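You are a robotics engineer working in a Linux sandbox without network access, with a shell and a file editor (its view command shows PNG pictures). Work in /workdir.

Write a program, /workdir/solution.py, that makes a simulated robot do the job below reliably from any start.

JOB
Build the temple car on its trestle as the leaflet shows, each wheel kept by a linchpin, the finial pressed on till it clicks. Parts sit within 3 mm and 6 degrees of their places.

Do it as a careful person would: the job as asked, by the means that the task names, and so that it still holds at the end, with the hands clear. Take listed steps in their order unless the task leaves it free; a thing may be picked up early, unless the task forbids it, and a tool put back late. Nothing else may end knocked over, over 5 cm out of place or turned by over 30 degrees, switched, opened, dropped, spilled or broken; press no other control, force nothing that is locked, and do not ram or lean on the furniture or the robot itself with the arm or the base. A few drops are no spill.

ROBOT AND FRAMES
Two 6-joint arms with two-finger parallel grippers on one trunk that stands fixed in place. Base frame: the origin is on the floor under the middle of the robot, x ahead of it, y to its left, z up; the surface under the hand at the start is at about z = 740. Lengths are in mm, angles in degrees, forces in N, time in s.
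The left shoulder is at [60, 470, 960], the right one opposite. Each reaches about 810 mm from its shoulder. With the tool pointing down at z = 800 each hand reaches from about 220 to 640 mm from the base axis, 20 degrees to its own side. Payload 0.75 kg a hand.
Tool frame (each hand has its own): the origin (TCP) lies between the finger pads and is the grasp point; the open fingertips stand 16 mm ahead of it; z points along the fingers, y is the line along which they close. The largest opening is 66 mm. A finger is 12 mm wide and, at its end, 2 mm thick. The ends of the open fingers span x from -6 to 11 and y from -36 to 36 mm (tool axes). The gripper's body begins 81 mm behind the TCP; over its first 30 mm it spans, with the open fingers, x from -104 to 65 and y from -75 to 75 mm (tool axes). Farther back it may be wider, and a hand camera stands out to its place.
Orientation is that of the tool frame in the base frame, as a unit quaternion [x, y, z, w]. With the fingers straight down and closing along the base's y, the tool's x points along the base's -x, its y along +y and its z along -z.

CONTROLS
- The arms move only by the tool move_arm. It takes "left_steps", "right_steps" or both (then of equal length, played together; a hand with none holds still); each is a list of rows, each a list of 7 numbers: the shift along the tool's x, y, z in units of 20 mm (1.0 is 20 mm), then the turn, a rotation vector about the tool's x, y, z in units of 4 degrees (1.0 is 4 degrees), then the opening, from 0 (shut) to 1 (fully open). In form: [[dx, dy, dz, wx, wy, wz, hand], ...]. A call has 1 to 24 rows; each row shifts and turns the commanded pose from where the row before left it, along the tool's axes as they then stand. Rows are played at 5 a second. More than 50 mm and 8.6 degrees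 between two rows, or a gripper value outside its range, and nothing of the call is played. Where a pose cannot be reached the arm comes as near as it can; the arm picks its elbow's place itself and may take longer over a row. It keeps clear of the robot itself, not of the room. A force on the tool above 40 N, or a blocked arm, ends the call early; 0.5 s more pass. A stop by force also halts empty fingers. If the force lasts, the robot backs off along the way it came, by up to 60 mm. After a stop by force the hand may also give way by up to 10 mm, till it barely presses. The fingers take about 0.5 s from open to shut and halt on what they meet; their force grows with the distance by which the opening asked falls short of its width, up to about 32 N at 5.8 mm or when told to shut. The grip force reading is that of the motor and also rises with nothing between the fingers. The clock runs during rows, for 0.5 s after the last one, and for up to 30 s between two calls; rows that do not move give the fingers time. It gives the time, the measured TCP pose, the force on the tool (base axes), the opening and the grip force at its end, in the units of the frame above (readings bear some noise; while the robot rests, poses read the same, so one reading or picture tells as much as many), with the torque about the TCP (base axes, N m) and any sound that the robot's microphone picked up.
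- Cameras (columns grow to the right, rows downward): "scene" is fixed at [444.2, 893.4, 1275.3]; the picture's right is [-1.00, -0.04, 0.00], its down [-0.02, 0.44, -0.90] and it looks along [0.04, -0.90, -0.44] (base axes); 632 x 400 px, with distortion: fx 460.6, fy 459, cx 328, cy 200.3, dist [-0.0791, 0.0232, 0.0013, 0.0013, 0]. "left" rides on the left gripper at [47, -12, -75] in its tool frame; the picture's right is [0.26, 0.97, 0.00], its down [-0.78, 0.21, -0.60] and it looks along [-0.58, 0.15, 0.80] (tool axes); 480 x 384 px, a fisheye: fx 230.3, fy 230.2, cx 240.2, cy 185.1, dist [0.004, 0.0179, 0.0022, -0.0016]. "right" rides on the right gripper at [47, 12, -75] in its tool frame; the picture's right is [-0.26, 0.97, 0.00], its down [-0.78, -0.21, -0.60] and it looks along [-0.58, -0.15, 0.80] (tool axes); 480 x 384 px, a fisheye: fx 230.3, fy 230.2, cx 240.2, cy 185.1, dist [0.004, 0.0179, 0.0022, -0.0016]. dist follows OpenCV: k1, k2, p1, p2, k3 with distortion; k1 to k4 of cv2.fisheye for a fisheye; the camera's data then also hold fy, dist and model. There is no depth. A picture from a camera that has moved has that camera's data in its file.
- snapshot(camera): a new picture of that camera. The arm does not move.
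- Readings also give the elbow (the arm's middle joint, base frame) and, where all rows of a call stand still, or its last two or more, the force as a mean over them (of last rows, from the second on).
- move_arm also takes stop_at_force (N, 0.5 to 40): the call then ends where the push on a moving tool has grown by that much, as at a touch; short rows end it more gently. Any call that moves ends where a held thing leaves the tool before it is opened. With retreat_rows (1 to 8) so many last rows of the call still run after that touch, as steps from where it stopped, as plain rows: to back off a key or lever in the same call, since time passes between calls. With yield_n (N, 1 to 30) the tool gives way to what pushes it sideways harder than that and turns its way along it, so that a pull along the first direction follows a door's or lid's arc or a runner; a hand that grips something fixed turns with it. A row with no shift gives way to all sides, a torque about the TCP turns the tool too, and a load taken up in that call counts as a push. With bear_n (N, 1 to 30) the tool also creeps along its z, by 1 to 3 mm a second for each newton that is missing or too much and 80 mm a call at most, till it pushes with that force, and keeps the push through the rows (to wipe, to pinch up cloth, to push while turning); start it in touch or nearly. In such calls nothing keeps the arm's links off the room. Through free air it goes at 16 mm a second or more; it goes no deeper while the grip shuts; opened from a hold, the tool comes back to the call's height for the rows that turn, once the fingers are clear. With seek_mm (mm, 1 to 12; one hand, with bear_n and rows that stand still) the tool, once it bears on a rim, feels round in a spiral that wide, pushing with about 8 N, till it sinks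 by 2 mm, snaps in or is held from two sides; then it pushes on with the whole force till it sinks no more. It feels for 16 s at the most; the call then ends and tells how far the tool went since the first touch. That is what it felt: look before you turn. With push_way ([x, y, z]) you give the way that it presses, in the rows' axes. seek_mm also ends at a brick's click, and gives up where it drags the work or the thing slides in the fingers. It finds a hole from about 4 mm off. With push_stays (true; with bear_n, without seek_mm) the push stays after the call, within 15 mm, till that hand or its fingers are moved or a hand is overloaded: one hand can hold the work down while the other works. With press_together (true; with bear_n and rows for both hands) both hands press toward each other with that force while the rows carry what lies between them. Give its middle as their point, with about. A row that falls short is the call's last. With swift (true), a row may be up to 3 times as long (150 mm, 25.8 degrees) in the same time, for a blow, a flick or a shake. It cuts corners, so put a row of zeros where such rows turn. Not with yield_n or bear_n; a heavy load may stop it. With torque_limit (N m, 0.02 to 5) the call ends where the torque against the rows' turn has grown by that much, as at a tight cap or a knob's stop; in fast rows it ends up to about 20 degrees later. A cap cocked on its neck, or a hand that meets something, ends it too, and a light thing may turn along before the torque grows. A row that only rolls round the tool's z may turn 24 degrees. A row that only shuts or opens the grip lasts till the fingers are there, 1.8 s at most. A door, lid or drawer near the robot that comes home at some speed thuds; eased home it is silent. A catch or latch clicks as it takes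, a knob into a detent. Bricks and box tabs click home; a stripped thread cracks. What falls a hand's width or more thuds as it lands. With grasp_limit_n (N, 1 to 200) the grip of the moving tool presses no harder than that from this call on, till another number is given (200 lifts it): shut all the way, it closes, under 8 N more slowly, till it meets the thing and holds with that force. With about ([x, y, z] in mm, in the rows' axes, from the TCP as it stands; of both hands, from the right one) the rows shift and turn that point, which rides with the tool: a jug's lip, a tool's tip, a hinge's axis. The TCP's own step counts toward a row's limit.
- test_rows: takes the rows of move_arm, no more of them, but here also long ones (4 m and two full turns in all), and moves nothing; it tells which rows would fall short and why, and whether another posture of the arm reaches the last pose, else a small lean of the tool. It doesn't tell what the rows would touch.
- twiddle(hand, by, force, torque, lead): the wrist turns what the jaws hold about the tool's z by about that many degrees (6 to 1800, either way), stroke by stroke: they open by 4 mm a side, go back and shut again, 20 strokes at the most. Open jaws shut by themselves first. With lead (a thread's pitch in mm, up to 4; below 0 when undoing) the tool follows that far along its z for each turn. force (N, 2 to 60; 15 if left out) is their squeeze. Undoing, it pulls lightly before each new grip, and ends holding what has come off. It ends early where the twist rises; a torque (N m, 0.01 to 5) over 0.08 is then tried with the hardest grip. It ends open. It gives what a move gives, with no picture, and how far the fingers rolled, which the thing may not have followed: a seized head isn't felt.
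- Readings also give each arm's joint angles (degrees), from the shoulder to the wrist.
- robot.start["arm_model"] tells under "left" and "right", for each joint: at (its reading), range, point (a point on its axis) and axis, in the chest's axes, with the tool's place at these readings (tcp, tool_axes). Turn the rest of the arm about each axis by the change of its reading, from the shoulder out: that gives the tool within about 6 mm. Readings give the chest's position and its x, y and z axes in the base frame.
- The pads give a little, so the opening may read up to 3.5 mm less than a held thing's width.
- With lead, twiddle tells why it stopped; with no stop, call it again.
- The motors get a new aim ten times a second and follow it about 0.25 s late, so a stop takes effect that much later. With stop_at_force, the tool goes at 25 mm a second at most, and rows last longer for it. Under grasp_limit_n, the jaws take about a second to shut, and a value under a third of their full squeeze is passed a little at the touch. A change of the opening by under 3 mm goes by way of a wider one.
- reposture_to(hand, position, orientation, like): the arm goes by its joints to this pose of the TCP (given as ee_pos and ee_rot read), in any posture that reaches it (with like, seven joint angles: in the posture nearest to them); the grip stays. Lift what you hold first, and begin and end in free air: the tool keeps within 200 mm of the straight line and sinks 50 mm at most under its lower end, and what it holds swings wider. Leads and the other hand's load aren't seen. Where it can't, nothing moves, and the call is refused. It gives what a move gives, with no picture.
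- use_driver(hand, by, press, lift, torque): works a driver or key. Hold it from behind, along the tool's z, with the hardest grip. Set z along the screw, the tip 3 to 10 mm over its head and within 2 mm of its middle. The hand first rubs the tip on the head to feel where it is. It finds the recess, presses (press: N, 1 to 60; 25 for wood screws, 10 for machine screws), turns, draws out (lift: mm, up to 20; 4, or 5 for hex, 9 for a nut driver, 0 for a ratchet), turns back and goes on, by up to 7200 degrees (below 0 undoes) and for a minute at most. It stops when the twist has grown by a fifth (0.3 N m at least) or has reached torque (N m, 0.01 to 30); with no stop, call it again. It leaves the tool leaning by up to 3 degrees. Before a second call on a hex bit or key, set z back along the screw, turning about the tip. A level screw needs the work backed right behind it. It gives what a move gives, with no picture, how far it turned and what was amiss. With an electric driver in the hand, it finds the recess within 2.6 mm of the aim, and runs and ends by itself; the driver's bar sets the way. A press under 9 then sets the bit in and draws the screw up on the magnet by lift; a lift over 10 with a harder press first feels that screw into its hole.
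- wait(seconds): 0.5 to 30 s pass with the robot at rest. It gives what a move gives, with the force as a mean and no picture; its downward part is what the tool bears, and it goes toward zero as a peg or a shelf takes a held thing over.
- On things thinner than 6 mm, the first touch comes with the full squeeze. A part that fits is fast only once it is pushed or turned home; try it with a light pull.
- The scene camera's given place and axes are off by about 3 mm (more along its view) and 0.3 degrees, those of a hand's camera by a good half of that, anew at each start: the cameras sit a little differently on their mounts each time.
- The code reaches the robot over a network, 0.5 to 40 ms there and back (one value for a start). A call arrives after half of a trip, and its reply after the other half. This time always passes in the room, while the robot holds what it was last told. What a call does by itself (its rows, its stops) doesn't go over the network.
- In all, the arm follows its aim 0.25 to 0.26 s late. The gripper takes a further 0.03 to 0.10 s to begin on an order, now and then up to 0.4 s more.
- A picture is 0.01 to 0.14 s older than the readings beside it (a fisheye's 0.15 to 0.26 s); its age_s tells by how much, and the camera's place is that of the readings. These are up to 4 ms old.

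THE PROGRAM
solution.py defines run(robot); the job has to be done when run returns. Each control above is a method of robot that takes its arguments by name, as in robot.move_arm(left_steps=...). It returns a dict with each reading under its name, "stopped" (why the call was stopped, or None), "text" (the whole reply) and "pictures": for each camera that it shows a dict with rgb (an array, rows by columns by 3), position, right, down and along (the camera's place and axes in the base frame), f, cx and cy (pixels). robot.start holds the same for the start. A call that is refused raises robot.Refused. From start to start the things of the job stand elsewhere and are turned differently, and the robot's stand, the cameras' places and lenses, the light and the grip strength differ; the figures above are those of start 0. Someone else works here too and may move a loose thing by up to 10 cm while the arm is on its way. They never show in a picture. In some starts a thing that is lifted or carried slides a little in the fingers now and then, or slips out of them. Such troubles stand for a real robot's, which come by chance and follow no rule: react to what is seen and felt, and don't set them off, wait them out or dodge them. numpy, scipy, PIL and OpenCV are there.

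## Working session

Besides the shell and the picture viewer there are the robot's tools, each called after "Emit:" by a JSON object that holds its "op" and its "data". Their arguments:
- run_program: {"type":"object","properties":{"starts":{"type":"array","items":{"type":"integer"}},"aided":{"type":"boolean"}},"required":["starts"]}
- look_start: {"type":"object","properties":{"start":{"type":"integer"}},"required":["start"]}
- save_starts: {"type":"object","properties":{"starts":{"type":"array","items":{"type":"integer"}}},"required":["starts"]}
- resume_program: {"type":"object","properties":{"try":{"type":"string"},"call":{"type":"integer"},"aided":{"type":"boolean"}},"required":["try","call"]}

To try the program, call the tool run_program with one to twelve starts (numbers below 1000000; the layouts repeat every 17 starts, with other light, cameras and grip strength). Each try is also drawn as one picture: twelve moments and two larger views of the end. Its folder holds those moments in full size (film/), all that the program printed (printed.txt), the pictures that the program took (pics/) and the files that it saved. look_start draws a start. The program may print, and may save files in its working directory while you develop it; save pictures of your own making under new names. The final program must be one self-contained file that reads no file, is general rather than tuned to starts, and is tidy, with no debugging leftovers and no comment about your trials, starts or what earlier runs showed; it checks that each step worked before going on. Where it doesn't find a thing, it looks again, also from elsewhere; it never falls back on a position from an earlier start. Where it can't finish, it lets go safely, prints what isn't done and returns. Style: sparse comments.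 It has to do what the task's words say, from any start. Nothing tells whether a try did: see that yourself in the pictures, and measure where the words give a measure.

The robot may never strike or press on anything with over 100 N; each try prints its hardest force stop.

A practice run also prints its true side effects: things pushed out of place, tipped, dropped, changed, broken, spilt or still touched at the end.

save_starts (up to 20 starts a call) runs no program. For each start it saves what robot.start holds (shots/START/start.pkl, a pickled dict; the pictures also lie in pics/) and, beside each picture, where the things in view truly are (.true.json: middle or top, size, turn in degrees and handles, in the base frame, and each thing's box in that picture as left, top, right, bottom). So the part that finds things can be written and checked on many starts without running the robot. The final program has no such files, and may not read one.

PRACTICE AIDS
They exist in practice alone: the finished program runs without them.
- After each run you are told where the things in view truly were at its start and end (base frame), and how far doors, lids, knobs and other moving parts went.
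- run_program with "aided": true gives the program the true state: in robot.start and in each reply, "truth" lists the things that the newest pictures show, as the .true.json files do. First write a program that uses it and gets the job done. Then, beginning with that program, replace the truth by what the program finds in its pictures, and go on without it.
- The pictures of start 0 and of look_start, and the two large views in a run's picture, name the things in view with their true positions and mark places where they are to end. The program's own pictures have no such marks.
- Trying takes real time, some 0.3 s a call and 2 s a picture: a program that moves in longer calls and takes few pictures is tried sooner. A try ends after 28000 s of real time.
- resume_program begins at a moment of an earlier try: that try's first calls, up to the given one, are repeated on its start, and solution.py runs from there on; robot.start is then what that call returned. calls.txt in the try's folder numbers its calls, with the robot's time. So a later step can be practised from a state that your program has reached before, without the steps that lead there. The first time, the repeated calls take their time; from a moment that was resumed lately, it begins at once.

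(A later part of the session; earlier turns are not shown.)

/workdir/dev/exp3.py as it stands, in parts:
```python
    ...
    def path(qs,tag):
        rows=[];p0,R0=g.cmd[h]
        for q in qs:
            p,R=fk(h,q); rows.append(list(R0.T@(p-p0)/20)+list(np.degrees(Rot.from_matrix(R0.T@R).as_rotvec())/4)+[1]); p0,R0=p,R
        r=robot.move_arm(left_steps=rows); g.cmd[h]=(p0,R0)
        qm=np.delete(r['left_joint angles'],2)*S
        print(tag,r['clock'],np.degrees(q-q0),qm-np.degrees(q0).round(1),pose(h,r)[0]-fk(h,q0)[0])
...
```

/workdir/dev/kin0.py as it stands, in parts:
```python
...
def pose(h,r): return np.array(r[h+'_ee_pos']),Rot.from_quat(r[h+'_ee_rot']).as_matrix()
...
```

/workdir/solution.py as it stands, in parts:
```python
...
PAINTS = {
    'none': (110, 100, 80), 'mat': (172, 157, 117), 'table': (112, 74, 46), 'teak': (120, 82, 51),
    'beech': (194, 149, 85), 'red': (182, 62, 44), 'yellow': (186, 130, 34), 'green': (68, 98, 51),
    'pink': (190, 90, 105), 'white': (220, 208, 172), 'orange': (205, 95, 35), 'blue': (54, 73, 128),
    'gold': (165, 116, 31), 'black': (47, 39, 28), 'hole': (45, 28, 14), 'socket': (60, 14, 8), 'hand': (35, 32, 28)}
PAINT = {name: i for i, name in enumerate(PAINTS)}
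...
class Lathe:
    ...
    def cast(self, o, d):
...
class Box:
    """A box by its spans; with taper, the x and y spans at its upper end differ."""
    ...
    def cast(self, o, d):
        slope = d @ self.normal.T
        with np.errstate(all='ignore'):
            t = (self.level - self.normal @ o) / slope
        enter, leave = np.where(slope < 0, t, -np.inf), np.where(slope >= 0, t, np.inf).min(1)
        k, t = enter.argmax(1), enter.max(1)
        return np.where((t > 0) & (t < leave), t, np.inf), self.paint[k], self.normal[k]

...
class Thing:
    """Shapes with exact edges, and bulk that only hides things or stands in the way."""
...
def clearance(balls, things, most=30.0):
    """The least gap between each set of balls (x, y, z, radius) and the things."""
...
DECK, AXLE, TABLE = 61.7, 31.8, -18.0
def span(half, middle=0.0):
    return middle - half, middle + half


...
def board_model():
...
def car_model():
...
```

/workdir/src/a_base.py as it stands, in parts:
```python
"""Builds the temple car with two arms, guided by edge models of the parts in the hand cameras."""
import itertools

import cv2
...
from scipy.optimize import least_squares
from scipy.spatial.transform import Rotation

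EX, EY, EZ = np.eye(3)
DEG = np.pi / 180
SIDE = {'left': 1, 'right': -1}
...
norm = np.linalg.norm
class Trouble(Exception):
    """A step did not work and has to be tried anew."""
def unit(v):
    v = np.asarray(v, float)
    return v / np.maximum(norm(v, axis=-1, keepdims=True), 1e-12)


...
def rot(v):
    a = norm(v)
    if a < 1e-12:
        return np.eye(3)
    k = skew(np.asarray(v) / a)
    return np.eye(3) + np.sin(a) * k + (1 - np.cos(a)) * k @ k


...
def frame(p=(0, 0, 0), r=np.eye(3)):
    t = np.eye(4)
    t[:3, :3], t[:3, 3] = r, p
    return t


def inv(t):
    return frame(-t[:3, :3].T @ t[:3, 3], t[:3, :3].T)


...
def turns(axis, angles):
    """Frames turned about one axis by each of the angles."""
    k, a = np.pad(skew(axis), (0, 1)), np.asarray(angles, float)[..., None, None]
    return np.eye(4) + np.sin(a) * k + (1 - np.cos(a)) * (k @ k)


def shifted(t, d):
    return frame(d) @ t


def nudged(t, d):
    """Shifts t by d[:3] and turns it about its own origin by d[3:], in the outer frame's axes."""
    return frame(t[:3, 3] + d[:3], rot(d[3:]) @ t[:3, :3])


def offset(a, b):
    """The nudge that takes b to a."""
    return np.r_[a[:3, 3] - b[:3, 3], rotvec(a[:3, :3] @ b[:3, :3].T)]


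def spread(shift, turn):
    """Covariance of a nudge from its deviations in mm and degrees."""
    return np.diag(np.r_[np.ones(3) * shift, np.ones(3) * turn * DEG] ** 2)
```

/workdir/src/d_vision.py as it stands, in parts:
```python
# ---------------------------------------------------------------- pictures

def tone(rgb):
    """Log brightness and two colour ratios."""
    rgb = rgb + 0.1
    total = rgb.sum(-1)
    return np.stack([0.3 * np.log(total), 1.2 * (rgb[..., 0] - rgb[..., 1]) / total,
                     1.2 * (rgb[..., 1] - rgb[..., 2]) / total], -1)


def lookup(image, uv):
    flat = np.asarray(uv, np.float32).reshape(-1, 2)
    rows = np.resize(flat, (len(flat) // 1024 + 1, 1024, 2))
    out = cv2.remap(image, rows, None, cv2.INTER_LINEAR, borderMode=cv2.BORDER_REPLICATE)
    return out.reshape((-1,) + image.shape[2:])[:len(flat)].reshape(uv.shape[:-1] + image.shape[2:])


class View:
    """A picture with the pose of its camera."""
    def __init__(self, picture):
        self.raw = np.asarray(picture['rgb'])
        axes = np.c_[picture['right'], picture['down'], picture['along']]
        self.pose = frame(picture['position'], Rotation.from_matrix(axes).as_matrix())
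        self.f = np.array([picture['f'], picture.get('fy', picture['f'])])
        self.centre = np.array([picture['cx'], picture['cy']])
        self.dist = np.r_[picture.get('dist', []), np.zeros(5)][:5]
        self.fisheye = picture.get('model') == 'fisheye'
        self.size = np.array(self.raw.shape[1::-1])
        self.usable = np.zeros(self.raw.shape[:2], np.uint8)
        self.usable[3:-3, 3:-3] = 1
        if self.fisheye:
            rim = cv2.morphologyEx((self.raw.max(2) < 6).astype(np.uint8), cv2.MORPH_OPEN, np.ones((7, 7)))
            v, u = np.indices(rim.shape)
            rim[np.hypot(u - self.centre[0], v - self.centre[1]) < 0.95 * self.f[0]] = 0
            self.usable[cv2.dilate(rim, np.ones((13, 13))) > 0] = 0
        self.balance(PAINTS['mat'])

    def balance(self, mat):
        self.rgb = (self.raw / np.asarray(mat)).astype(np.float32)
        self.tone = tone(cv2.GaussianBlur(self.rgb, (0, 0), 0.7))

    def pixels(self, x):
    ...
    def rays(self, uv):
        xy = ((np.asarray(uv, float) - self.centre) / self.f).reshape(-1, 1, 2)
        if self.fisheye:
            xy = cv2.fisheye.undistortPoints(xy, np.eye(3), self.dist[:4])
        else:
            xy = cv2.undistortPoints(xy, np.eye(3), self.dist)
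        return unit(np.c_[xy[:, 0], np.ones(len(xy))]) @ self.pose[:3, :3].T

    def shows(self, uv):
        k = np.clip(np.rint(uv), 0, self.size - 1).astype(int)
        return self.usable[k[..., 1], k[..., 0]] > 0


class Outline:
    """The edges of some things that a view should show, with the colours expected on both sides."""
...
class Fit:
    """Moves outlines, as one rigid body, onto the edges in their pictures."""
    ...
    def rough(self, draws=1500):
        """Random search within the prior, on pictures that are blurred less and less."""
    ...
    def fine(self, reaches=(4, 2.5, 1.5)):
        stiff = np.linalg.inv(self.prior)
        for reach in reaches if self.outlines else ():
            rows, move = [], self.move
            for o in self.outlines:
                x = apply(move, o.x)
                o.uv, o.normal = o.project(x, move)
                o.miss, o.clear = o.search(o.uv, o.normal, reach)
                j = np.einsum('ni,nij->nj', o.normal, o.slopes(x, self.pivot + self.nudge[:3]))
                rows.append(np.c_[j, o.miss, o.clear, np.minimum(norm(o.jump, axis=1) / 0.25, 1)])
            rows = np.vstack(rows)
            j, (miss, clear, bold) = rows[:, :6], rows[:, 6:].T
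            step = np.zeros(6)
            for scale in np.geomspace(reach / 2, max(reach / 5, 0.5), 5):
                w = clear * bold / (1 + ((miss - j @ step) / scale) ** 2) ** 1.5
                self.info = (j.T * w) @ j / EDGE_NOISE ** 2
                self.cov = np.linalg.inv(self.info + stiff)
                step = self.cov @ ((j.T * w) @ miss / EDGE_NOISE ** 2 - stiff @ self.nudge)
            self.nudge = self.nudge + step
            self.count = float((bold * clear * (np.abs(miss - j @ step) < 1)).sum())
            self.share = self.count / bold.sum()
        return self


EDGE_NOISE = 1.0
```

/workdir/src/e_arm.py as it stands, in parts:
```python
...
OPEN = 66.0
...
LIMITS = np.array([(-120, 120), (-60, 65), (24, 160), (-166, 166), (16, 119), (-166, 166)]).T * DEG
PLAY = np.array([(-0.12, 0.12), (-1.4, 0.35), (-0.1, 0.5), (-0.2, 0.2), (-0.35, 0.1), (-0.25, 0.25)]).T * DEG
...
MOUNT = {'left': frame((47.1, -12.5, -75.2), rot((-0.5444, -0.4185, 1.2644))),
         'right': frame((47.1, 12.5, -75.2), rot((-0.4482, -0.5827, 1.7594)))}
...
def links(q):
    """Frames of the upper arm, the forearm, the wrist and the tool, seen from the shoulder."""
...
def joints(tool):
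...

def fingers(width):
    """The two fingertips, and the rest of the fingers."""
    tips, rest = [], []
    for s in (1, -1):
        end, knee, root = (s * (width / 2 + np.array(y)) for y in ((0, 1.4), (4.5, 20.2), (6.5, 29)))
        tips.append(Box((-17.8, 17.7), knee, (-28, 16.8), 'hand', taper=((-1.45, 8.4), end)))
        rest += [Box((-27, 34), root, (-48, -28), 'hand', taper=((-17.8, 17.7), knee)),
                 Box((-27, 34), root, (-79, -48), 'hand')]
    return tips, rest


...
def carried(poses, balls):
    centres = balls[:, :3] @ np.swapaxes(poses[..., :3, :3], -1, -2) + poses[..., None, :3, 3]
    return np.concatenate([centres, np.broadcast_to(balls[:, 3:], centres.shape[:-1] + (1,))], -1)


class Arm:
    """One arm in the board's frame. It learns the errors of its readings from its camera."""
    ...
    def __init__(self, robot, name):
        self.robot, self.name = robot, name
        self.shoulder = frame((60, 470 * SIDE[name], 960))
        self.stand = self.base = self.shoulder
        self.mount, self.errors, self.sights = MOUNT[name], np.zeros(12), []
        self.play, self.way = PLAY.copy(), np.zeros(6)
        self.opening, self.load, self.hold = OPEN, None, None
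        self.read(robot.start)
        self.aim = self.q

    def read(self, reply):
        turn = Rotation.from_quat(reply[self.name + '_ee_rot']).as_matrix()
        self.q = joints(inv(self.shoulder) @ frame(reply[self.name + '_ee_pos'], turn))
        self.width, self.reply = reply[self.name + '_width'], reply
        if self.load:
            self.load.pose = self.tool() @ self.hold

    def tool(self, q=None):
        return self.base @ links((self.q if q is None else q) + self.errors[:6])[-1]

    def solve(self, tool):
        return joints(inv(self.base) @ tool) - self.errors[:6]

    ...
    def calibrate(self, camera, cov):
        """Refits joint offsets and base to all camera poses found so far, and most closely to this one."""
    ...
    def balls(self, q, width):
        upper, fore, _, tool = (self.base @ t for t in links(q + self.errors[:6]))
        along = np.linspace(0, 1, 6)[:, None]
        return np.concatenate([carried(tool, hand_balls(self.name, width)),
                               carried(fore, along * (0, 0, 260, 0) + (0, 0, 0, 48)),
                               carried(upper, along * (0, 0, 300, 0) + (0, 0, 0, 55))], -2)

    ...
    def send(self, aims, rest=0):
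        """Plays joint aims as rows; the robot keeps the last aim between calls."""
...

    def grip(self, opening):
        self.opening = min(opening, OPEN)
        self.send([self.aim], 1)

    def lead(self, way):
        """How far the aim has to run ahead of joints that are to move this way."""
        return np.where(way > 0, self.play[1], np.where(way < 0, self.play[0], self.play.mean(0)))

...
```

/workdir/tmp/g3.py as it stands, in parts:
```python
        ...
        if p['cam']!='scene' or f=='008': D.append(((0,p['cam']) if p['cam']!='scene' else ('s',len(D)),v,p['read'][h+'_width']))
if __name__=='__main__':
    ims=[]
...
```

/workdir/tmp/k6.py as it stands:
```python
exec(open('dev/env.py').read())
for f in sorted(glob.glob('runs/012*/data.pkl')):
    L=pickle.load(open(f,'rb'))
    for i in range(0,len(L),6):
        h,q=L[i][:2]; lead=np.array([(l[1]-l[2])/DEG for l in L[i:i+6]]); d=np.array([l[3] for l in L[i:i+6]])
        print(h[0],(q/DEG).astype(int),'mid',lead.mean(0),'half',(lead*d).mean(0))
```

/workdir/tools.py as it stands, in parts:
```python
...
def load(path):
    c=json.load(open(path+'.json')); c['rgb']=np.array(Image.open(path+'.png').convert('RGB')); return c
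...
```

Emit:
{"op": "run_program", "data": {"starts": [0,3,8], "aided": true}}

```text
start 0: the program ran to its end; ended at 177 s after 74 calls; force stops 0; side effects: none; picture: runs/012_start0/film.png
truly, at the start (base frame, mm): red wheel middle [379.0, 114.0, 786.0], turned 145.0 degrees; black linchpin middle [479.0, 208.0, 779.0], turned -90.0 degrees; red wheel middle [389.0, 263.0, 786.0], turned -90.0 degrees; black linchpin middle [479.0, 253.0, 779.0], turned -90.0 degrees; red wheel middle [342.0, 9.0, 786.0], turned 158.0 degrees; black linchpin middle [479.0, -112.0, 779.0], turned -90.0 degrees; red wheel middle [294.0, -151.0, 768.0], turned 167.0 degrees; black linchpin middle [479.0, -157.0, 779.0], turned -90.0 degrees; green pillar middle [569.0, 203.0, 806.0], turned -90.0 degrees; green pillar middle [569.0, 258.0, 806.0], turned -90.0 degrees; green pillar middle [569.0, -107.0, 806.0], turned -90.0 degrees; green pillar middle [569.0, -162.0, 806.0], turned -90.0 degrees; lotus seat middle [427.0, 190.0, 782.0], turned 53.0 degrees; car roof middle [384.0, 381.0, 803.0], turned -75.0 degrees; orange dome middle [302.0, -247.0, 761.0], turned 121.0 degrees; blue dome middle [518.0, -296.0, 766.0], turned -27.0 degrees
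truly, at the end (base frame, mm): red wheel middle [379.0, 114.0, 786.0], turned 145.0 degrees; black linchpin middle [479.0, 208.0, 779.0], turned -90.0 degrees; red wheel middle [389.0, 263.0, 786.0], turned -90.0 degrees; black linchpin middle [479.0, 253.0, 779.0], turned -90.0 degrees; red wheel middle [342.0, 9.0, 786.0], turned 158.0 degrees; black linchpin middle [479.0, -112.0, 779.0], turned -90.0 degrees; red wheel middle [294.0, -151.0, 768.0], turned 167.0 degrees; black linchpin middle [479.0, -157.0, 779.0], turned -90.0 degrees; green pillar middle [569.0, 203.0, 806.0], turned -90.0 degrees; green pillar middle [569.0, 258.0, 806.0], turned -90.0 degrees; green pillar middle [569.0, -107.0, 806.0], turned -90.0 degrees; green pillar middle [569.0, -162.0, 806.0], turned -90.0 degrees; lotus seat middle [427.0, 190.0, 782.0], turned 53.0 degrees; car roof middle [384.0, 381.0, 803.0], turned -75.0 degrees; orange dome middle [302.0, -247.0, 761.0], turned 121.0 degrees; blue dome middle [518.0, -296.0, 766.0], turned -27.0 degrees

start 3: the program ran to its end; ended at 177 s after 74 calls; force stops 0; side effects: none; picture: runs/012_start3/film.png
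truly, at the start (base frame, mm): red wheel middle [329.0, 194.0, 786.0], turned -116.0 degrees; black linchpin middle [479.0, 208.0, 779.0], turned -90.0 degrees; red wheel middle [349.0, 320.0, 786.0], turned -42.0 degrees; black linchpin middle [479.0, 253.0, 779.0], turned -90.0 degrees; red wheel middle [389.0, -76.0, 786.0], turned -110.0 degrees; black linchpin middle [479.0, -112.0, 779.0], turned -90.0 degrees; red wheel middle [321.0, -167.0, 786.0], turned 76.0 degrees; black linchpin middle [479.0, -157.0, 779.0], turned -90.0 degrees; green pillar middle [569.0, 203.0, 806.0], turned -90.0 degrees; green pillar middle [569.0, 258.0, 806.0], turned -90.0 degrees; green pillar middle [569.0, -107.0, 806.0], turned -90.0 degrees; green pillar middle [569.0, -162.0, 806.0], turned -90.0 degrees; lotus seat middle [360.0, 127.0, 782.0], turned -99.0 degrees; car roof middle [544.0, 373.0, 812.0], turned -90.0 degrees; orange dome middle [625.0, -216.0, 767.0], turned 9.0 degrees; blue dome middle [374.0, -2.0, 766.0], turned -37.0 degrees
truly, at the end (base frame, mm): red wheel middle [329.0, 194.0, 786.0], turned -116.0 degrees; black linchpin middle [479.0, 208.0, 779.0], turned -90.0 degrees; red wheel middle [349.0, 320.0, 786.0], turned -42.0 degrees; black linchpin middle [479.0, 253.0, 779.0], turned -90.0 degrees; red wheel middle [389.0, -76.0, 786.0], turned -110.0 degrees; black linchpin middle [479.0, -112.0, 779.0], turned -90.0 degrees; red wheel middle [321.0, -167.0, 786.0], turned 76.0 degrees; black linchpin middle [479.0, -157.0, 779.0], turned -90.0 degrees; green pillar middle [569.0, 203.0, 806.0], turned -90.0 degrees; green pillar middle [569.0, 258.0, 806.0], turned -90.0 degrees; green pillar middle [569.0, -107.0, 806.0], turned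 -90.0 degrees; green pillar middle [569.0, -162.0, 806.0], turned -90.0 degrees; lotus seat middle [360.0, 127.0, 782.0], turned -99.0 degrees; car roof middle [544.0, 373.0, 812.0], turned -90.0 degrees; orange dome middle [625.0, -216.0, 767.0], turned 9.0 degrees; blue dome middle [374.0, -2.0, 766.0], turned -37.0 degrees

start 8: the program ran to its end; ended at 177 s after 74 calls; force stops 0; side effects: none; picture: runs/012_start8/film.png
truly, at the start (base frame, mm): red wheel middle [377.0, 138.0, 786.0], turned 72.0 degrees; black linchpin middle [529.0, 158.0, 779.0], turned -90.0 degrees; red wheel middle [405.0, 316.0, 786.0], turned -60.0 degrees; black linchpin middle [529.0, 203.0, 779.0], turned -90.0 degrees; red wheel middle [435.0, -65.0, 786.0], turned 107.0 degrees; black linchpin middle [529.0, -162.0, 779.0], turned -90.0 degrees; red wheel middle [366.0, -219.0, 786.0], turned -29.0 degrees; black linchpin middle [529.0, -207.0, 779.0], turned -90.0 degrees; green pillar middle [619.0, 153.0, 806.0], turned -90.0 degrees; green pillar middle [619.0, 208.0, 806.0], turned -90.0 degrees; green pillar middle [619.0, -157.0, 806.0], turned -90.0 degrees; green pillar middle [619.0, -212.0, 806.0], turned -90.0 degrees; lotus seat middle [396.0, 52.0, 782.0], turned 130.0 degrees; car roof middle [594.0, 323.0, 812.0], turned -90.0 degrees; orange dome middle [569.0, -368.0, 767.0], turned -127.0 degrees; blue dome middle [666.0, -101.0, 766.0], turned 21.0 degrees
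truly, at the end (base frame, mm): red wheel middle [377.0, 138.0, 786.0], turned 72.0 degrees; black linchpin middle [529.0, 158.0, 779.0], turned -90.0 degrees; red wheel middle [405.0, 316.0, 786.0], turned -60.0 degrees; black linchpin middle [529.0, 203.0, 779.0], turned -90.0 degrees; red wheel middle [435.0, -65.0, 786.0], turned 107.0 degrees; black linchpin middle [529.0, -162.0, 779.0], turned -90.0 degrees; red wheel middle [366.0, -219.0, 786.0], turned -29.0 degrees; black linchpin middle [529.0, -207.0, 779.0], turned -90.0 degrees; green pillar middle [619.0, 153.0, 806.0], turned -90.0 degrees; green pillar middle [619.0, 208.0, 806.0], turned -90.0 degrees; green pillar middle [619.0, -157.0, 806.0], turned -90.0 degrees; green pillar middle [619.0, -212.0, 806.0], turned -90.0 degrees; lotus seat middle [396.0, 52.0, 782.0], turned 130.0 degrees; car roof middle [594.0, 323.0, 812.0], turned -90.0 degrees; orange dome middle [569.0, -368.0, 767.0], turned -127.0 degrees; blue dome middle [666.0, -101.0, 766.0], turned 21.0 degrees
```

```bash
cd /workdir && python tmp/k6.py
```

```text
l [-12  -1 113   0  68 -12] mid [ 0.01 -0.91 -0.34 -0.02  0.08 -0.04] half [0.17 0.85 0.41 0.14 0.36 0.15]
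l [ -5   7 108 -36  42  67] mid [-0.09 -1.09 -0.39  0.   -0.1  -0.15] half [0.12 0.88 0.37 0.14 0.3  0.09]
l [-21  30  73  34  49 -58] mid [ 0.01 -1.47 -0.55  0.05 -0.06  0.23] half [0.12 1.14 0.25 0.12 0.16 0.1 ]
l [-15  36  64 -45  49  66] mid [ 0.09 -1.52 -0.56 -0.34  0.1   0.26] half [0.12 1.18 0.32 0.18 0.44 0.2 ]
l [-37  41  49  -2  44   3] mid [ 0.07 -1.47 -0.75 -0.25  0.04  0.15] half [0.07 1.26 0.12 0.25 0.16 0.29]
r [ 12  -1 113   0  68  12] mid [-0.08 -0.89 -0.31  0.15 -0.04 -0.15] half [0.08 0.95 0.32 0.07 0.13 0.08]
r [  5   7 108  36  42 -67] mid [-0.05 -1.14 -0.29  0.25 -0.03 -0.17] half [0.11 1.05 0.22 0.12 0.3  0.11]
r [ 21  30  73 -34  49  58] mid [-0.03 -1.43 -0.55  0.02  0.03 -0.09] half [0.16 1.26 0.4  0.13 0.26 0.09]
r [ 15  36  64  45  49 -66] mid [-0.06 -1.59 -0.72  0.17  0.09  0.2 ] half [0.12 1.41 0.27 0.09 0.18 0.31]
r [37 41 49  2 44 -3] mid [-0.07 -1.59 -0.51  0.23 -0.17 -0.1 ] half [0.18 1.54 0.11 0.15 0.11 0.33]
l [-12  -1 113   0  68 -12] mid [-0.02 -0.93 -0.37  0.07  0.03 -0.14] half [0.16 0.85 0.38 0.05 0.21 0.25]
l [ -5   7 108 -36  42  67] mid [-0.06 -1.16 -0.27 -0.19 -0.15 -0.08] half [0.16 0.99 0.4  0.04 0.21 0.02]
l [-21  30  73  34  49 -58] mid [ 0.04 -1.42 -0.48  0.03  0.08  0.1 ] half [ 0.07  1.29  0.45 -0.01  0.09 -0.05]
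l [-15  36  64 -45  49  66] mid [ 0.   -1.51 -0.6  -0.22  0.04  0.01] half [0.21 1.26 0.44 0.39 0.37 0.27]
l [-37  41  49  -2  44   3] mid [ 0.07 -1.62 -0.45 -0.11 -0.23  0.21] half [0.14 1.29 0.24 0.16 0.21 0.02]
r [ 12  -1 113   0  68  12] mid [-0.   -0.89 -0.45 -0.07  0.09  0.02] half [0.18 0.91 0.47 0.17 0.16 0.16]
r [  5   7 108  36  42 -67] mid [ 0.   -1.22 -0.31  0.11 -0.08  0.09] half [0.1  0.97 0.27 0.09 0.22 0.11]
r [ 21  30  73 -34  49  58] mid [ 0.01 -1.55 -0.47 -0.13  0.03 -0.05] half [0.19 1.21 0.43 0.14 0.14 0.18]
r [ 15  36  64  45  49 -66] mid [-0.03 -1.63 -0.45  0.27 -0.06  0.02] half [0.14 1.27 0.39 0.2  0.18 0.04]
r [37 41 49  2 44 -3] mid [-0.05 -1.53 -0.65  0.16 -0.05 -0.19] half [0.18 1.33 0.37 0.03 0.09 0.25]
l [-12  -1 113   0  68 -12] mid [ 0.03 -0.99 -0.28 -0.03 -0.03  0.06] half [0.14 0.99 0.44 0.19 0.26 0.27]
l [ -5   7 108 -36  42  67] mid [ 0.   -1.08 -0.46 -0.05  0.06 -0.15] half [0.15 1.08 0.54 0.16 0.15 0.06]
l [-21  30  73  34  49 -58] mid [ 0.01 -1.54 -0.4   0.07 -0.19  0.11] half [0.11 1.27 0.33 0.28 0.15 0.16]
l [-15  36  64 -45  49  66] mid [ 0.05 -1.44 -0.73 -0.1   0.1  -0.14] half [0.19 1.28 0.27 0.21 0.17 0.25]
l [-37  41  49  -2  44   3] mid [ 0.01 -1.62 -0.53 -0.07 -0.2   0.09] half [0.15 1.46 0.03 0.04 0.13 0.09]
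r [ 12  -1 113   0  68  12] mid [-0.01 -0.99 -0.24 -0.12  0.04  0.09] half [0.23 0.96 0.32 0.15 0.21 0.07]
r [  5   7 108  36  42 -67] mid [ 0.   -1.16 -0.36  0.11 -0.06  0.1 ] half [ 0.12  0.98  0.31 -0.02  0.22 -0.03]
r [ 21  30  73 -34  49  58] mid [ 0.02 -1.7  -0.3  -0.21 -0.05  0.07] half [0.2  1.33 0.53 0.1  0.07 0.37]
r [ 15  36  64  45  49 -66] mid [-0.02 -1.59 -0.5   0.23 -0.16  0.16] half [0.16 1.3  0.28 0.11 0.2  0.21]
r [37 41 49  2 44 -3] mid [ 0.02 -1.51 -0.89 -0.11  0.2   0.18] half [0.18 1.39 0.02 0.05 0.11 0.21]
```

```bash
cd /workdir && python - <<'E'
s=open('src/e_arm.py').read()
a=s.index('PLAY = '); b=s.index('MOUNT = ')
s=s[:a]+s[b:]
s=s.replace("self.play, self.way = PLAY.copy(), np.zeros(6)","self.way, self.bias, self.want = np.zeros(6), np.zeros(6), None")
a=s.index('    def lead(self')
s=s[:a]+'''    def lead(self, q):
        """How far the aim has to run ahead of the joints, against their sag and their friction."""
        reach = norm(links(q)[-1][:2, 3]) / 1000
        sag = np.array([0, 0.33 + 1.9 * reach, 0.1 + 0.65 * reach, 0, 0, 0])
        play = np.array([0.11, 0.5 + 1.2 * reach, 0.32, 0.08, 0.15, 0.08])
        return (play * self.way - sag) * DEG

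    def follow(self, path, pace=36.0):
        aims = [self.aim]
        for a, b in zip(path, path[1:]):
            self.way = np.sign(b - a)
            start, end = aims[-1], b + self.lead(b)
            poses = links(np.linspace(start, end, 21))[-1]
            moves = np.array([offset(s, t) for s, t in zip(poses, poses[1:])])
            count = 20 * max(norm(moves[:, :3], axis=1).max() / pace, norm(moves[:, 3:], axis=1).max() / (7.5 * DEG))
            count = int(max(count, np.abs(end - start).max() / (10 * DEG)))
            share = np.cumsum(np.r_[0.4, np.ones(count), 0.5, 0.2])
            aims += list(start + (end - start) * share[:, None] / share[-1])
        self.bias, self.want = np.zeros(6), path[-1]
        self.send(aims[1:], 1)
        self.learn(np.eye(4))

    def learn(self, point):
        self.miss = offset(self.tool(self.want) @ point, self.tool() @ point)
        self.bias += self.miss * np.repeat(GAINS[:2], 3)

    def step(self, target, point=np.eye(4), rest=0):
        """One short move that brings a frame on the tool to the target."""
        want, aim = (self.solve(t @ inv(point)) for t in (target, nudged(target, self.bias)))
        if not np.isfinite(want + aim).all():
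            raise Trouble(f'the {self.name} arm is at the end of its reach')
        slopes = self.slopes(point)
        move = want - self.want + GAINS[2] * np.linalg.solve(slopes, self.miss * np.repeat((1, 0), 3))
        move *= norm(slopes[:3], axis=0) + 20
        way, before = self.way, self.lead(want)
        self.way = np.clip(way + move / GAINS[3], -1, 1)
        start, end = self.aim + self.lead(want) - before, aim + self.lead(want)
        count = int(norm(offset(self.tool(end), self.tool(start)) * np.repeat((1, 100), 3)) / 7) + 1
        self.want = want
        self.send(np.linspace(start, end, count + 1)[int(abs(self.way - way)[1] < 0.5):], rest)
        self.learn(point)

    def glide(self, target, point=np.eye(4), stride=12.0):
        """A straight move in corrected steps."""
        start = self.tool(self.want) @ point
        way = offset(target, start)
        count = int(max(norm(way[:3]) / stride, norm(way[3:]) / (5 * DEG)) + 0.99)
        for k in range(1, count + 1):
            self.step(nudged(start, way * k / count), point)


GAINS = [0.5, 0.3, 1.0, 1.0]


'''
open('src/e_arm.py','w').write(s)
E
cat > dev/fake.py <<'E'
class Fake:
    def __init__(s,q,seed):
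        s.rng=np.random.default_rng(seed); s.q=q.copy(); s.t=q.copy(); s.cmd=links(q)[-1]; r=s.rng
        s.k=np.array([.1,1,.3,.08,.12,.08])*(1+r.normal(size=6)*[.2,.08,.2,.2,.2,.2]); s.m=r.normal(size=6)*[.02,.07,.1,.05,.05,.05]; s.start=s.reply()
    def reply(s):
        T=frame((60,470,960))@links(s.q)[-1]
        return {'left_ee_pos':T[:3,3].round(1),'left_ee_rot':Rotation.from_matrix(T[:3,:3]).as_quat().round(3),'left_width':66,'stopped':None,'text':''}
    def move_arm(s,left_steps):
        for r in np.array(left_steps):
            s.cmd=s.cmd@frame(r[:3]*20,rot(r[3:6]*4*DEG)); e=offset(s.cmd,links(s.t)[-1])
            if norm(e[:3])>1.2 or norm(e[3:])>.4*DEG:
                c=[joints(nudged(s.cmd,s.rng.normal(size=6)*np.repeat((.65,.17*DEG),3)*k)) for k in(.25,1,1)]
                s.t=min(c,key=lambda q:norm(q-s.t))
            R=norm(s.cmd[:2,3])/1000; c=s.t+(np.array([0,.33+1.9*R,.1+.65*R,0,0,0])+s.m)*DEG; h=s.k*[1,.5+1.3*R,1,1,1,1]*DEG
            s.q=np.clip(s.q,c-h,c+h)
        s.q=c+(s.q-c)*.988
        return s.reply()
E
cat > tmp/k7.py <<'E'
exec(open('dev/env.py').read()); exec(open('dev/fake.py').read())
def T(p,az,t): return frame(p,rot(EZ*az*DEG)@rot(EY*(180-t)*DEG))
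def test():
    E=[];F=[]
    for seed in range(8):
        for (p,az,tl),d in itertools.product((((480,200,830),-33,20),((560,130,830),-70,45),((500,0,860),-20,45)),(-EZ,-EY)):
            t=T(p,az,tl); q=joints(frame((-60,-470,-960))@t); f=Fake(q-[.1,.2,0,0,0,0],seed); a=Arm(f,'left'); a.follow([a.q,q])
            t=shifted(t,f.rng.normal(size=3)*1.5)
            for i in range(12):
                t=shifted(t,2*d); a.step(t); e=a.miss[:3]
                (E if i>3 else F).append((norm(e-d*(e@d)),e@d))
    return np.sqrt(np.mean(np.square(E),0)),np.sqrt(np.mean(np.square(F),0))
for g in([.5,.3,1,1],[.3,.2,1,1],[.7,.3,1,1],[.5,0,1,1],[.5,.3,0,1],[.5,.3,1,.5],[.5,.3,1,2],[.5,.3,.5,.5],[.4,.1,.5,.3]):
    GAINS[:]=g; print(g,*test())
E
python tmp/k7.py
```

```text
[0.5, 0.3, 1, 1] [0.85 0.84] [1.09 0.89]
[0.3, 0.2, 1, 1] [0.85 0.76] [1.03 0.89]
[0.7, 0.3, 1, 1] [0.95 0.9 ] [1.2  0.97]
[0.5, 0, 1, 1] [0.79 0.81] [1.08 0.91]
[0.5, 0.3, 0, 1] [0.92 0.94] [1.27 1.11]
[0.5, 0.3, 1, 0.5] [0.85 0.84] [1.08 0.93]
[0.5, 0.3, 1, 2] [0.87 0.85] [1.19 0.88]
[0.5, 0.3, 0.5, 0.5] [0.79 0.86] [1.02 0.86]
[0.4, 0.1, 0.5, 0.3] [0.79 0.78] [0.99 0.82]
```

```bash
cd /workdir && python - <<'E'
s=open('src/d_vision.py').read()
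s=s.replace('''        self.balance(PAINTS['mat'])

''','''        self.lens = self.usable
        self.balance(PAINTS['mat'])

''')
s=s.replace('''    def shows(self, uv):''','''    def expect(self, things):
        """The paints that the things would show, on a coarse grid."""
        v, u = np.indices(self.size[::-1] // GRID) * GRID + (GRID - 1) / 2
        return cast(things, self.pose[:3, 3], self.rays(np.dstack([u, v])))[1].reshape(u.shape)

    def hide(self, things):
        hidden = cv2.dilate(np.uint8(self.expect(things) > 0), np.ones((3, 3)))
        self.usable = self.lens * (1 - cv2.resize(hidden, self.size, interpolation=cv2.INTER_NEAREST))

    def shows(self, uv):''')
s=s.replace('''def tone(rgb):''','''GRID = 4


def tone(rgb):''').replace('''

EDGE_NOISE = 1.0
''','\n').replace(' / EDGE_NOISE ** 2','')
open('src/d_vision.py','w').write(s.rstrip()+'\n\n\n')
s=open('src/e_arm.py').read()
s=s.replace('''    def grip(self, opening):''','''    def repose(self, q):
        """An absolute move, after which the robot's aim is known exactly."""
        tool = self.shoulder @ links(q)[-1]
        like = np.insert(q / DEG * ((-1, 1, 1, -1, 1, -1) if self.name == 'left' else 1), 2, 0)
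        self.read(self.robot.reposture_to(hand=self.name, position=tool[:3, 3].tolist(), like=like.tolist(),
                                          orientation=Rotation.from_matrix(tool[:3, :3]).as_quat().tolist()))
        self.aim, self.want = q, self.q

    def grip(self, opening):''')
s=s.replace('''def fingers(width):''','''def strain(q):
    """Grows as joints come near their limits."""
    room = np.nan_to_num(np.minimum(q - LIMITS[0], LIMITS[1] - q), nan=-1)
    return np.where(room.min(-1) > 0, np.exp(-np.abs(room) / (10 * DEG)).sum(-1), np.inf)


def fingers(width):''').replace("GAINS = [0.5, 0.3, 1.0, 1.0]","GAINS = [0.45, 0.15, 0.5, 0.5]")
open('src/e_arm.py','w').write(s)
s=open('src/a_base.py').read().replace('import itertools\n','import copy\nimport functools\nimport itertools\n')
open('src/a_base.py','w').write(s)
E
cat > src/f_motion.py <<'E'
# ---------------------------------------------------------------- getting about

class Room:
    """What stands where, and how the arms get past it."""

    def __init__(self, robot):
        self.robot = robot
        self.arms = left, right = [Arm(robot, name) for name in SIDE]
        left.other, right.other = right, left
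        self.board, self.car = board_model(), car_model()
        self.leaflet = Thing([], [Box((172, 500), (-220, 430), (TABLE, 290), 'none', taper=((270, 500), (-220, 430)))])
        self.trunk = Thing([], [Box((-300, 200), span(610), (0, 835), 'none')] +
                           [Box(span(90, 60), span(90, 470 * s), (835, 900), 'none') for s in (1, -1)])
        self.parts = []
        self.anchor(frame((-520, 0, -760)), self.arms)

    def anchor(self, base, arms):
        self.trunk.pose = base
        for arm in arms:
            arm.stand = arm.base = base @ arm.shoulder

    def things(self, *but):
        parts = [p for p in self.parts if p.pose is not None and p not in but]
        return [self.board, self.car, self.trunk] + parts

    def room(self, arm, q, width, hold=None, load=None, but=()):
        """The gap between the things and an arm in the postures q, with what it holds."""
        balls = arm.balls(q, width)[..., :-2, :]
        if load:
            balls = np.concatenate([balls, carried(arm.tool(q) @ hold, load.kind.balls)], -2)
        return clearance(balls, self.things(load, arm.other.load, *but) + [self.leaflet])

    def body(self, arm, q):
        balls = arm.balls(q, arm.width)[..., arm.coarse, :]
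        if arm.load:
            balls = np.concatenate([balls, carried(arm.tool(q) @ arm.hold, arm.load.kind.balls[::3])], -2)
        return balls

    def apart(self, arm, q):
        """The gap between the two arms."""
        a, b = self.body(arm, q), self.body(arm.other, arm.other.q)
        gap = cdist(a[..., :3].reshape(-1, 3), b[:, :3]) - b[:, 3]
        return (gap.min(1).reshape(a.shape[:-1]) - a[..., 3]).min(-1)

    def route(self, arm, goal):
        """The shortest of a family of joint paths that rise, cross over and come down."""
        def gaps(q):
            return np.minimum(self.room(arm, q, arm.width, arm.hold, arm.load), self.apart(arm, q) - 15)

        ends = np.array([arm.q, goal])
        tips, tight = arm.tool(ends)[:, :3, 3], gaps(ends)

        @functools.cache
        def free(i, j):
            q = np.linspace(nodes[i], nodes[j], int(lengths[i, j] / (1.6 * DEG)) + 2)
            need = np.minimum((tight - 2 + 0.25 * cdist(arm.tool(q)[:, :3, 3], tips)).min(1), 24)
            return all((gaps(q[k]) > need[k]).all() for k in (slice(0, None, 4), slice(None)))

        lifts = [(0, -s, e, 0, 0, 0) for s, e in ((0, 0), (4, 0), (4, 6), (8, 2), (9, 12), (6, -8), (14, 5), (16, 20),
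                                                  (14, -12), (24, 12), (24, -15), (36, 30))]
        nodes = np.clip((ends[:, None] + np.array(lifts) * DEG).reshape(-1, 6), *(LIMITS + [[-0.1], [0.08]]))
        nodes = np.vstack([nodes, np.r_[ends[:, 0].mean(), 0, 85 * DEG, ends[:, 3:].mean(0)]])
        lengths = cdist(*2 * [nodes * (1, 1, 0.8, 0.4, 0.4, 0.25)])
        n = len(lifts)
        paths = [list(dict.fromkeys((0, i, *via, n + j, n))) for i in range(n) for j in range(n) for via in ((), (-1,))]
        for path in sorted(paths, key=lambda p: lengths[p[:-1], p[1:]].sum() + 0.03 * len(p)):
            if all(free(*edge) for edge in sorted(zip(path, path[1:]), key=lambda edge: lengths[edge])):
                return nodes[path]

    def travel(self, arm, goal, pace=36.0):
        path = self.route(arm, goal) if self.apart(arm, goal) > 15 else None
        if path is None and not arm.other.busy:
            self.park(arm.other)
            path = self.route(arm, goal)
        if path is None:
            raise Trouble(f'no free way for the {arm.name} arm')
        arm.follow(path, pace)

    def park(self, arm):
        goal = np.array([-10 * SIDE[arm.name], 0, 95, 0, 60, 0]) * DEG
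        if np.abs(arm.q - goal).max() > 3 * DEG and (path := self.route(arm, goal)) is not None:
            arm.follow(path)

    def vantages(self, arm, spot, favour, distances=(190, 240), marks=None, but=()):
        """Postures from which the arm's camera sees the spot, the best first."""
        sight = inv(arm.mount @ turns(EX, 21 * DEG))
        ways = turns(EZ, np.arange(0, 360, 15) * DEG)[:, None] @ turns(EY, np.arange(107, 180, 13) * DEG)
        ways = (ways[..., None, :, :] @ turns(EZ, np.arange(0, 360, 30) * DEG)).reshape(-1, 4, 4)
        tools = np.concatenate([frame(spot) @ ways @ frame(-far * EZ) @ sight for far in distances])
        q, eyes = arm.solve(tools), (tools @ arm.mount)[:, :3, 3]
        cost = strain(q) + favour(unit(eyes - spot)) + norm(eyes - spot, axis=1) / 200
        cost += 0.25 * np.nan_to_num(norm(q - arm.q, axis=1))
        order = np.argsort(cost)[:min(np.isfinite(cost).sum(), 600)]
        for some in np.array_split(order, len(order) // 40 + 1):
            good = self.room(arm, q[some], arm.width, arm.hold, arm.load) > 26
            if arm.other.busy:
                good &= self.apart(arm, q[some]) > 50
            for k in some[good]:
                if marks is not None:
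                    hands = arm.other.things() if arm.other.busy else []
                    far = cast(self.things(*but) + hands, eyes[k], unit(marks - eyes[k]))[0]
                    if (far > norm(marks - eyes[k], axis=1) - 2).mean() < 0.6:
                        continue
                yield q[k]

    def face(self, arm, spot, favour, *args, **kwargs):
        for q in itertools.islice(self.vantages(arm, np.asarray(spot, float), favour, *args, **kwargs), 0, 30, 6):
            try:
                self.travel(arm, q)
                return True
            except Trouble as trouble:
                print(trouble)
        return False


E
cat > src/g_sight.py <<'E'
# ---------------------------------------------------------------- seeing

def toward(way, weight=3.0):
    return lambda ways: weight * (1 - ways @ unit(way))


def deck_in(view):
    """Where a view shows the red deck, at its height."""
    grid = np.stack(np.meshgrid(np.arange(-220, 221, 4), np.arange(-340, 341, 4), DECK, indexing='ij'), -1)[:, :, 0]
    uv = view.pixels(grid)
    shade = lookup(view.tone, uv)
    red = np.float32((shade[..., 1] > 0.24) & (shade[..., 2] < 0.11) & view.shows(uv))
    score = cv2.blur(red, (25, 35)) - 0.5 * cv2.blur(red, (35, 45))
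    if score.max() > 0.45:
        return grid[np.unravel_index(score.argmax(), score.shape)] * (1, 1, 0)


class Sight(Room):
    """Takes pictures and keeps the model of the room true to them."""

    def register(self, view, pivot, cov, draws=1500):
        """Corrects the pose of a view by the edges of the board and the car."""
        for wide in (True, False):
            outline = Outline(view, [self.board, self.car], self.things())
            if wide:
                fit = Fit([outline], pivot, cov).rough(draws).fine((6, 4))
            else:
                fit = Fit([outline], view.pose[:3, 3], spread(3, 1)).fine()
            view.pose = inv(fit.move) @ view.pose
        return fit

    def look(self, arm):
        view = View(self.robot.snapshot(camera=arm.name)['pictures'][arm.name])
        view.balance(arm.white)
        if len(arm.sights) < 3 and not arm.load:
            self.find_fingers(arm, view)
        view.pose = arm.tool() @ arm.mount
        view.hide(arm.things() + arm.other.things())
        if arm.sights:
            cov, draws = (spread(8, 2), 3000) if len(arm.sights) < 5 else (spread(2, 0.5), 300)
            fit = self.register(view, view.pose[:3, 3], cov, draws)
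        else:
            deck = deck_in(view)
            if deck is None:
                return None
            self.anchor(shifted(arm.stand @ inv(arm.shoulder), -deck), [a for a in self.arms if not a.sights])
            view.pose = shifted(view.pose, -deck)
            fit = self.register(view, DECK * EZ, spread((8, 8, 15), 3), 6000)
        view.share = fit.share
        if fit.share > 0.4 and fit.count > 60:
            arm.calibrate(view.pose, fit.cov)
        view.pose, view.hands = arm.tool() @ arm.mount, arm.things() + arm.other.things()
        view.hide(view.hands)
        mat = cv2.erode(np.uint8(view.expect(self.things()) == PAINT['mat']), None) & view.usable[2::GRID, 2::GRID]
        if mat.sum() > 200 and arm.sights:
            arm.white = np.percentile(view.raw[2::GRID, 2::GRID][mat > 0], 60, axis=0)
            view.balance(arm.white)
        return view

    def find_fingers(self, arm, view):
        """Finds how the camera sits on the hand from the outline of the fingertips."""
        hand = Thing(*fingers(arm.width))
        arm.selfies.append((copy.copy(view), hand))
        for view, _ in arm.selfies:
            view.pose = MOUNT[arm.name]
        outlines = [Outline(view, [hand], [hand]) for view, hand in arm.selfies]
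        fit = Fit(outlines, view.pose[:3, 3], spread((1.5, 1.5, 2.2), 0.15)).rough().fine()
        if fit.share > 0.4:
            arm.mount = inv(fit.move) @ MOUNT[arm.name]

    def find_board(self):
        for arm in self.arms:
            arm.repose(arm.q)
        for arm, y in itertools.product(self.arms, (0, 120, -120, 0, 220, -220)):
            if not arm.sights and self.face(arm, (0, y, DECK), toward((-1, SIDE[arm.name], 3)), (340,)):
                self.look(arm)
        if not all(arm.sights for arm in self.arms):
            raise Trouble('the chassis is not to be seen')

    def survey(self):
        views = []
        for arm in self.arms:
            for spot, way in (((-140, 60, 0), (-0.3, 1, 3)), ((80, 150, 0), (0, 1, 2)), ((50, 330, 0), (0.3, 0.3, 2)),
                              ((-130, 330, 0), (0.3, -0.5, 2)), ((-110, 190, 0), (-1, 0.6, 2))):
                mirror = np.array((1, SIDE[arm.name], 1))
                if self.face(arm, spot * mirror, toward(way * mirror, 6), (290,)):
                    views.append(self.look(arm))
        return views


E
python - <<'E'
s=open('src/e_arm.py').read()
s=s.replace("self.opening, self.load, self.hold = OPEN, None, None","self.opening, self.load, self.hold, self.busy = OPEN, None, None, False\n        self.white, self.selfies = PAINTS['mat'], []")
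s=s.replace("        self.aim = self.q\n\n    def read","        self.aim = self.q\n        radii = self.balls(self.q, OPEN)[:, 3]\n        self.coarse = (radii > 15) | (np.arange(len(radii)) % 4 == 0)\n\n    def read")
open('src/e_arm.py','w').write(s)
s=open('src/a_base.py').read().replace('from scipy.spatial.transform','from scipy.spatial.distance import cdist\nfrom scipy.spatial.transform')
open('src/a_base.py','w').write(s)
E
cat > dev/rec.py <<'E'
import pickle,time,traceback,zlib
np.set_printoptions(suppress=True,precision=1,linewidth=200)
class Recorder:
    """logs every call and reply so that a try can be replayed offline"""
    def __init__(s,robot):
        s.robot,s.start,s.Refused=robot,robot.start,robot.Refused; s.f=open('calls.pkl','wb'); s.n=0; s.put(('start',{},dict(robot.start)))
    def put(s,x): pickle.dump(x,s.f); s.f.flush()
    def __getattr__(s,name):
        def call(**k):
            r=getattr(s.robot,name)(**k); s.n+=1; s.put((name,k,dict(r))); return r
        return call
def run(robot):
    try: main(Recorder(robot))
    except Exception: print(traceback.format_exc())
    print(' '*3000)
E
cat > dev/exp8.py <<'E'
def main(robot):
    w=Sight(robot); w.parts=[Thing([],[Box(span(250,-40),span(440),(0,100),'none')])]; w.parts=[]
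    look=w.look
    def l2(arm):
        t=time.time(); v=look(arm); print(arm.name,v and round(v.share,2),len(arm.sights),arm.errors[:6]/DEG,arm.errors[6:9],arm.mount[:3,3],arm.tool()[:3,3],arm.q/DEG,round(time.time()-t,1)); V.append(v); return v
    V=[]; w.look=l2
    w.find_board(); w.survey()
    return w,V
E
cat >> dev/env.py <<'E'
def calls(folder):
    f=open(folder+'/calls.pkl','rb'); L=[]
    try:
        while 1: L.append(pickle.load(f))
    except Exception: return L
class Replay:
    """answers with the recorded replies; resynchronises at pictures"""
    class Refused(Exception): pass
    def __init__(s,folder): s.L=calls(folder); s.start=s.L[0][2]; s.n=0
    def __getattr__(s,name):
        def call(**k):
            s.n+=1
            if s.n>=len(s.L): raise EOFError
            assert s.L[s.n][0]==name,(s.n,name,s.L[s.n][0])
            return s.L[s.n][2]
        return call
E
cat > build.sh <<'E'
#!/bin/sh
# build.sh [dev script]: with a script, wraps its main(robot) in the recorder
cd /workdir
if [ -n "$1" ]; then cat src/[a-y]*.py "$@" dev/rec.py > solution.py; else cat src/*.py > solution.py; fi
python -m py_compile solution.py
E
chmod +x build.sh; ./build.sh dev/exp8.py
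cat > tmp/t1.py <<'E'
exec(open('dev/env.py').read())
class Kin:
    class Refused(Exception): pass
    def __init__(s,n):
        s.start=pickle.load(open(f'shots/{n}/start.pkl','rb')); s.r=dict(s.start,stopped=None,text=''); s.rows=0
    def reposture_to(s,hand,position,orientation,like): s.r[hand+'_ee_pos']=position; s.r[hand+'_ee_rot']=orientation; return dict(s.r)
    def move_arm(s,**k):
        for h in SIDE:
            T=frame(s.r[h+'_ee_pos'],Rotation.from_quat(s.r[h+'_ee_rot']).as_matrix())
            for r in np.array(k.get(h+'_steps',[])):
                assert norm(r[:3])<2.5 and norm(r[3:6])<2.15,r
                T=T@frame(r[:3]*20,rot(r[3:6]*4*DEG)); s.rows+=1; s.r[h+'_width']=r[6]*66
            s.r[h+'_ee_pos']=T[:3,3]; s.r[h+'_ee_rot']=Rotation.from_matrix(T[:3,:3]).as_quat()
        return dict(s.r)
if __name__=='__main__':
  for n in(0,8):
    r=Kin(n); w=Sight(r); t=time.time()
    def look(a): a.sights=[1]; print(a.name,a.tool()[:3,3],a.q/DEG,r.rows,round(time.time()-t,1))
    w.look=look; w.find_board(); w.survey()
E
python tmp/t1.py
```

```text
Traceback (most recent call last):
  File "/workdir/tmp/t1.py", line 19, in <module>
    w.look=look; w.find_board(); w.survey()
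                 ~~~~~~~~~~~~^^
  File "/workdir/src/g_sight.py", line 78, in find_board
    raise Trouble('the chassis is not to be seen')
Trouble: the chassis is not to be seen
```

```bash
cd /workdir && sed -i 's/carried(upper, along \* (0, 0, 300, 0)/carried(upper, along[2:] * (0, 0, 300, 0)/' src/e_arm.py && sed -i 's/arm.balls(q, width)\[..., :-2, :\]/arm.balls(q, width)/' src/f_motion.py && python tmp/t1.py && ./build.sh dev/exp8.py
```

```text
left [-73.77 108.12 287.23] [-36.8   17.06  74.7  -18.94  64.34 -28.18] 8 0.0
right [-101.09  -85.74  283.02] [44.32 13.98 79.83  8.22 57.62 52.8 ] 16 0.0
left [-132.84  138.06  192.65] [-34.78  19.05  88.82 -27.52  68.73 -22.62] 23 0.1
left [ 61.68 282.8  162.99] [ -4.33  37.22  73.71 -52.04  69.19 -42.  ] 35 0.1
left [ 51.95 386.01 224.37] [ -0.45  30.32  63.83 -23.76  83.18 -72.81] 43 0.1
left [-102.84  335.04  217.66] [-14.69   8.91  95.46 -11.69  80.58 -73.16] 51 0.1
left [-151.15  239.38  209.47] [-29.72  -1.69 112.14 -16.64  55.54 -34.24] 62 0.1
right [-153.2  -137.16  208.71] [37.62 10.36 98.71 26.73 58.15 37.69] 69 0.2
right [  49.39 -282.48  160.85] [ 4.95 30.38 87.33 58.35 57.15 63.51] 83 0.2
right [  38.08 -384.06  223.59] [ 1.05 22.91 76.27 23.77 72.42 85.12] 91 0.2
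right [-103.85 -335.29  217.76] [14.7   8.92 95.44 11.68 80.9  72.99] 99 0.2
right [-151.13 -239.4   209.48] [ 29.73  -1.69 112.13  16.61  55.55  34.25] 110 0.2
left [-99.57  84.23 287.43] [-44.32  13.98  79.21  -8.25  57.6  -52.96] 8 0.0
right [-71.9  -97.71 292.7 ] [ 44.64  20.54  66.26  -2.38  70.47 -57.72] 35 0.0
left [-153.21  137.14  208.7 ] [-37.62  10.35  98.72 -26.76  58.14 -37.69] 42 0.1
left [ 49.4  282.46 160.86] [ -4.95  30.37  87.35 -58.38  57.13 -63.51] 56 0.1
left [ 38.09 384.04 223.59] [ -1.05  22.9   76.29 -23.79  72.39 -85.13] 64 0.1
left [-103.85  335.27  217.76] [-14.69   8.91  95.46 -11.69  80.88 -73.  ] 72 0.1
left [-151.15  239.38  209.47] [-29.72  -1.69 112.14 -16.64  55.54 -34.24] 83 0.1
right [-140.97 -107.67  202.32] [ 47.09  23.21  76.59   3.85  76.2  -58.73] 90 0.2
right [  46.57 -237.93  189.57] [  20.44   28.69   72.99   13.64   59.42 -102.12] 101 0.2
right [  38.54 -336.33  231.69] [  18.02   26.21   66.75   -7.97   78.46 -115.02] 109 0.2
right [-116.84 -252.9   205.86] [  42.59   18.82   86.21  -21.25   88.53 -121.84] 118 0.2
right [-186.8  -202.42  204.31] [ 56.3   -1.11 114.44 -28.43  55.98 -61.39] 129 0.2
```

```bash
cd /workdir && python - <<'E'
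s=open('dev/exp8.py').read()
s=s.replace("    return w,V\n",'''    if type(robot).__name__=='Replay': return w,V
    def T(p,az,t): return frame(p,rot(EZ*az*DEG)@rot(EY*(180-t)*DEG))
    a=w.arms[0]; w.park(a.other); a.grip(0); tip=frame((3.5,0,16.8))
    t=min((T((0,18,100),az,tl) for az in(-60,-45,-30,-15) for tl in(25,35,45,55)),key=lambda t:strain(a.solve(shifted(t,-50*EZ)@inv(tip))))
    w.travel(a,a.solve(t@inv(tip))); E=[]
    for i in range(16): t=shifted(t,-2*EZ); a.step(t,tip); E.append(a.miss[:3])
    print('q',a.q/DEG); print(np.array(E).T); w.look(a)
    c=a.tool(a.aim)
    for i in range(1,12):
        a.send([a.solve(shifted(c,-3*i*EZ))],3); print(3*i,(a.tool()@tip)[:3,3],a.reply['left_mean force'],(a.aim-a.q)/DEG)
    w.look(a); a.glide(shifted(t,25*EZ),tip)
    t=frame((0,62,85),t[:3,:3]); a.glide(t,tip); t=shifted(t,-30*EZ); a.glide(t,tip,5); t=shifted(t,-6*EY); a.glide(t,tip,2); c=a.tool(a.aim)
    for i in range(1,8):
        a.send([a.solve(shifted(c,-3*i*EY))],3); print(3*i,(a.tool()@tip)[:3,3],a.reply['left_mean force'],(a.aim-a.q)/DEG)
    a.glide(shifted(t,(0,10,60)),tip); v=w.look(a)
    f=Fit([Outline(v,[w.board],w.things())],(0,0,0),spread(3,1)).fine(); g=Fit([Outline(v,[w.car],w.things())],(0,0,0),spread(3,1)).fine(); print(f.nudge,g.nudge)
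''')
open('dev/exp8.py','w').write(s)
E
./build.sh dev/exp8.py
```

```text
(no output)
```

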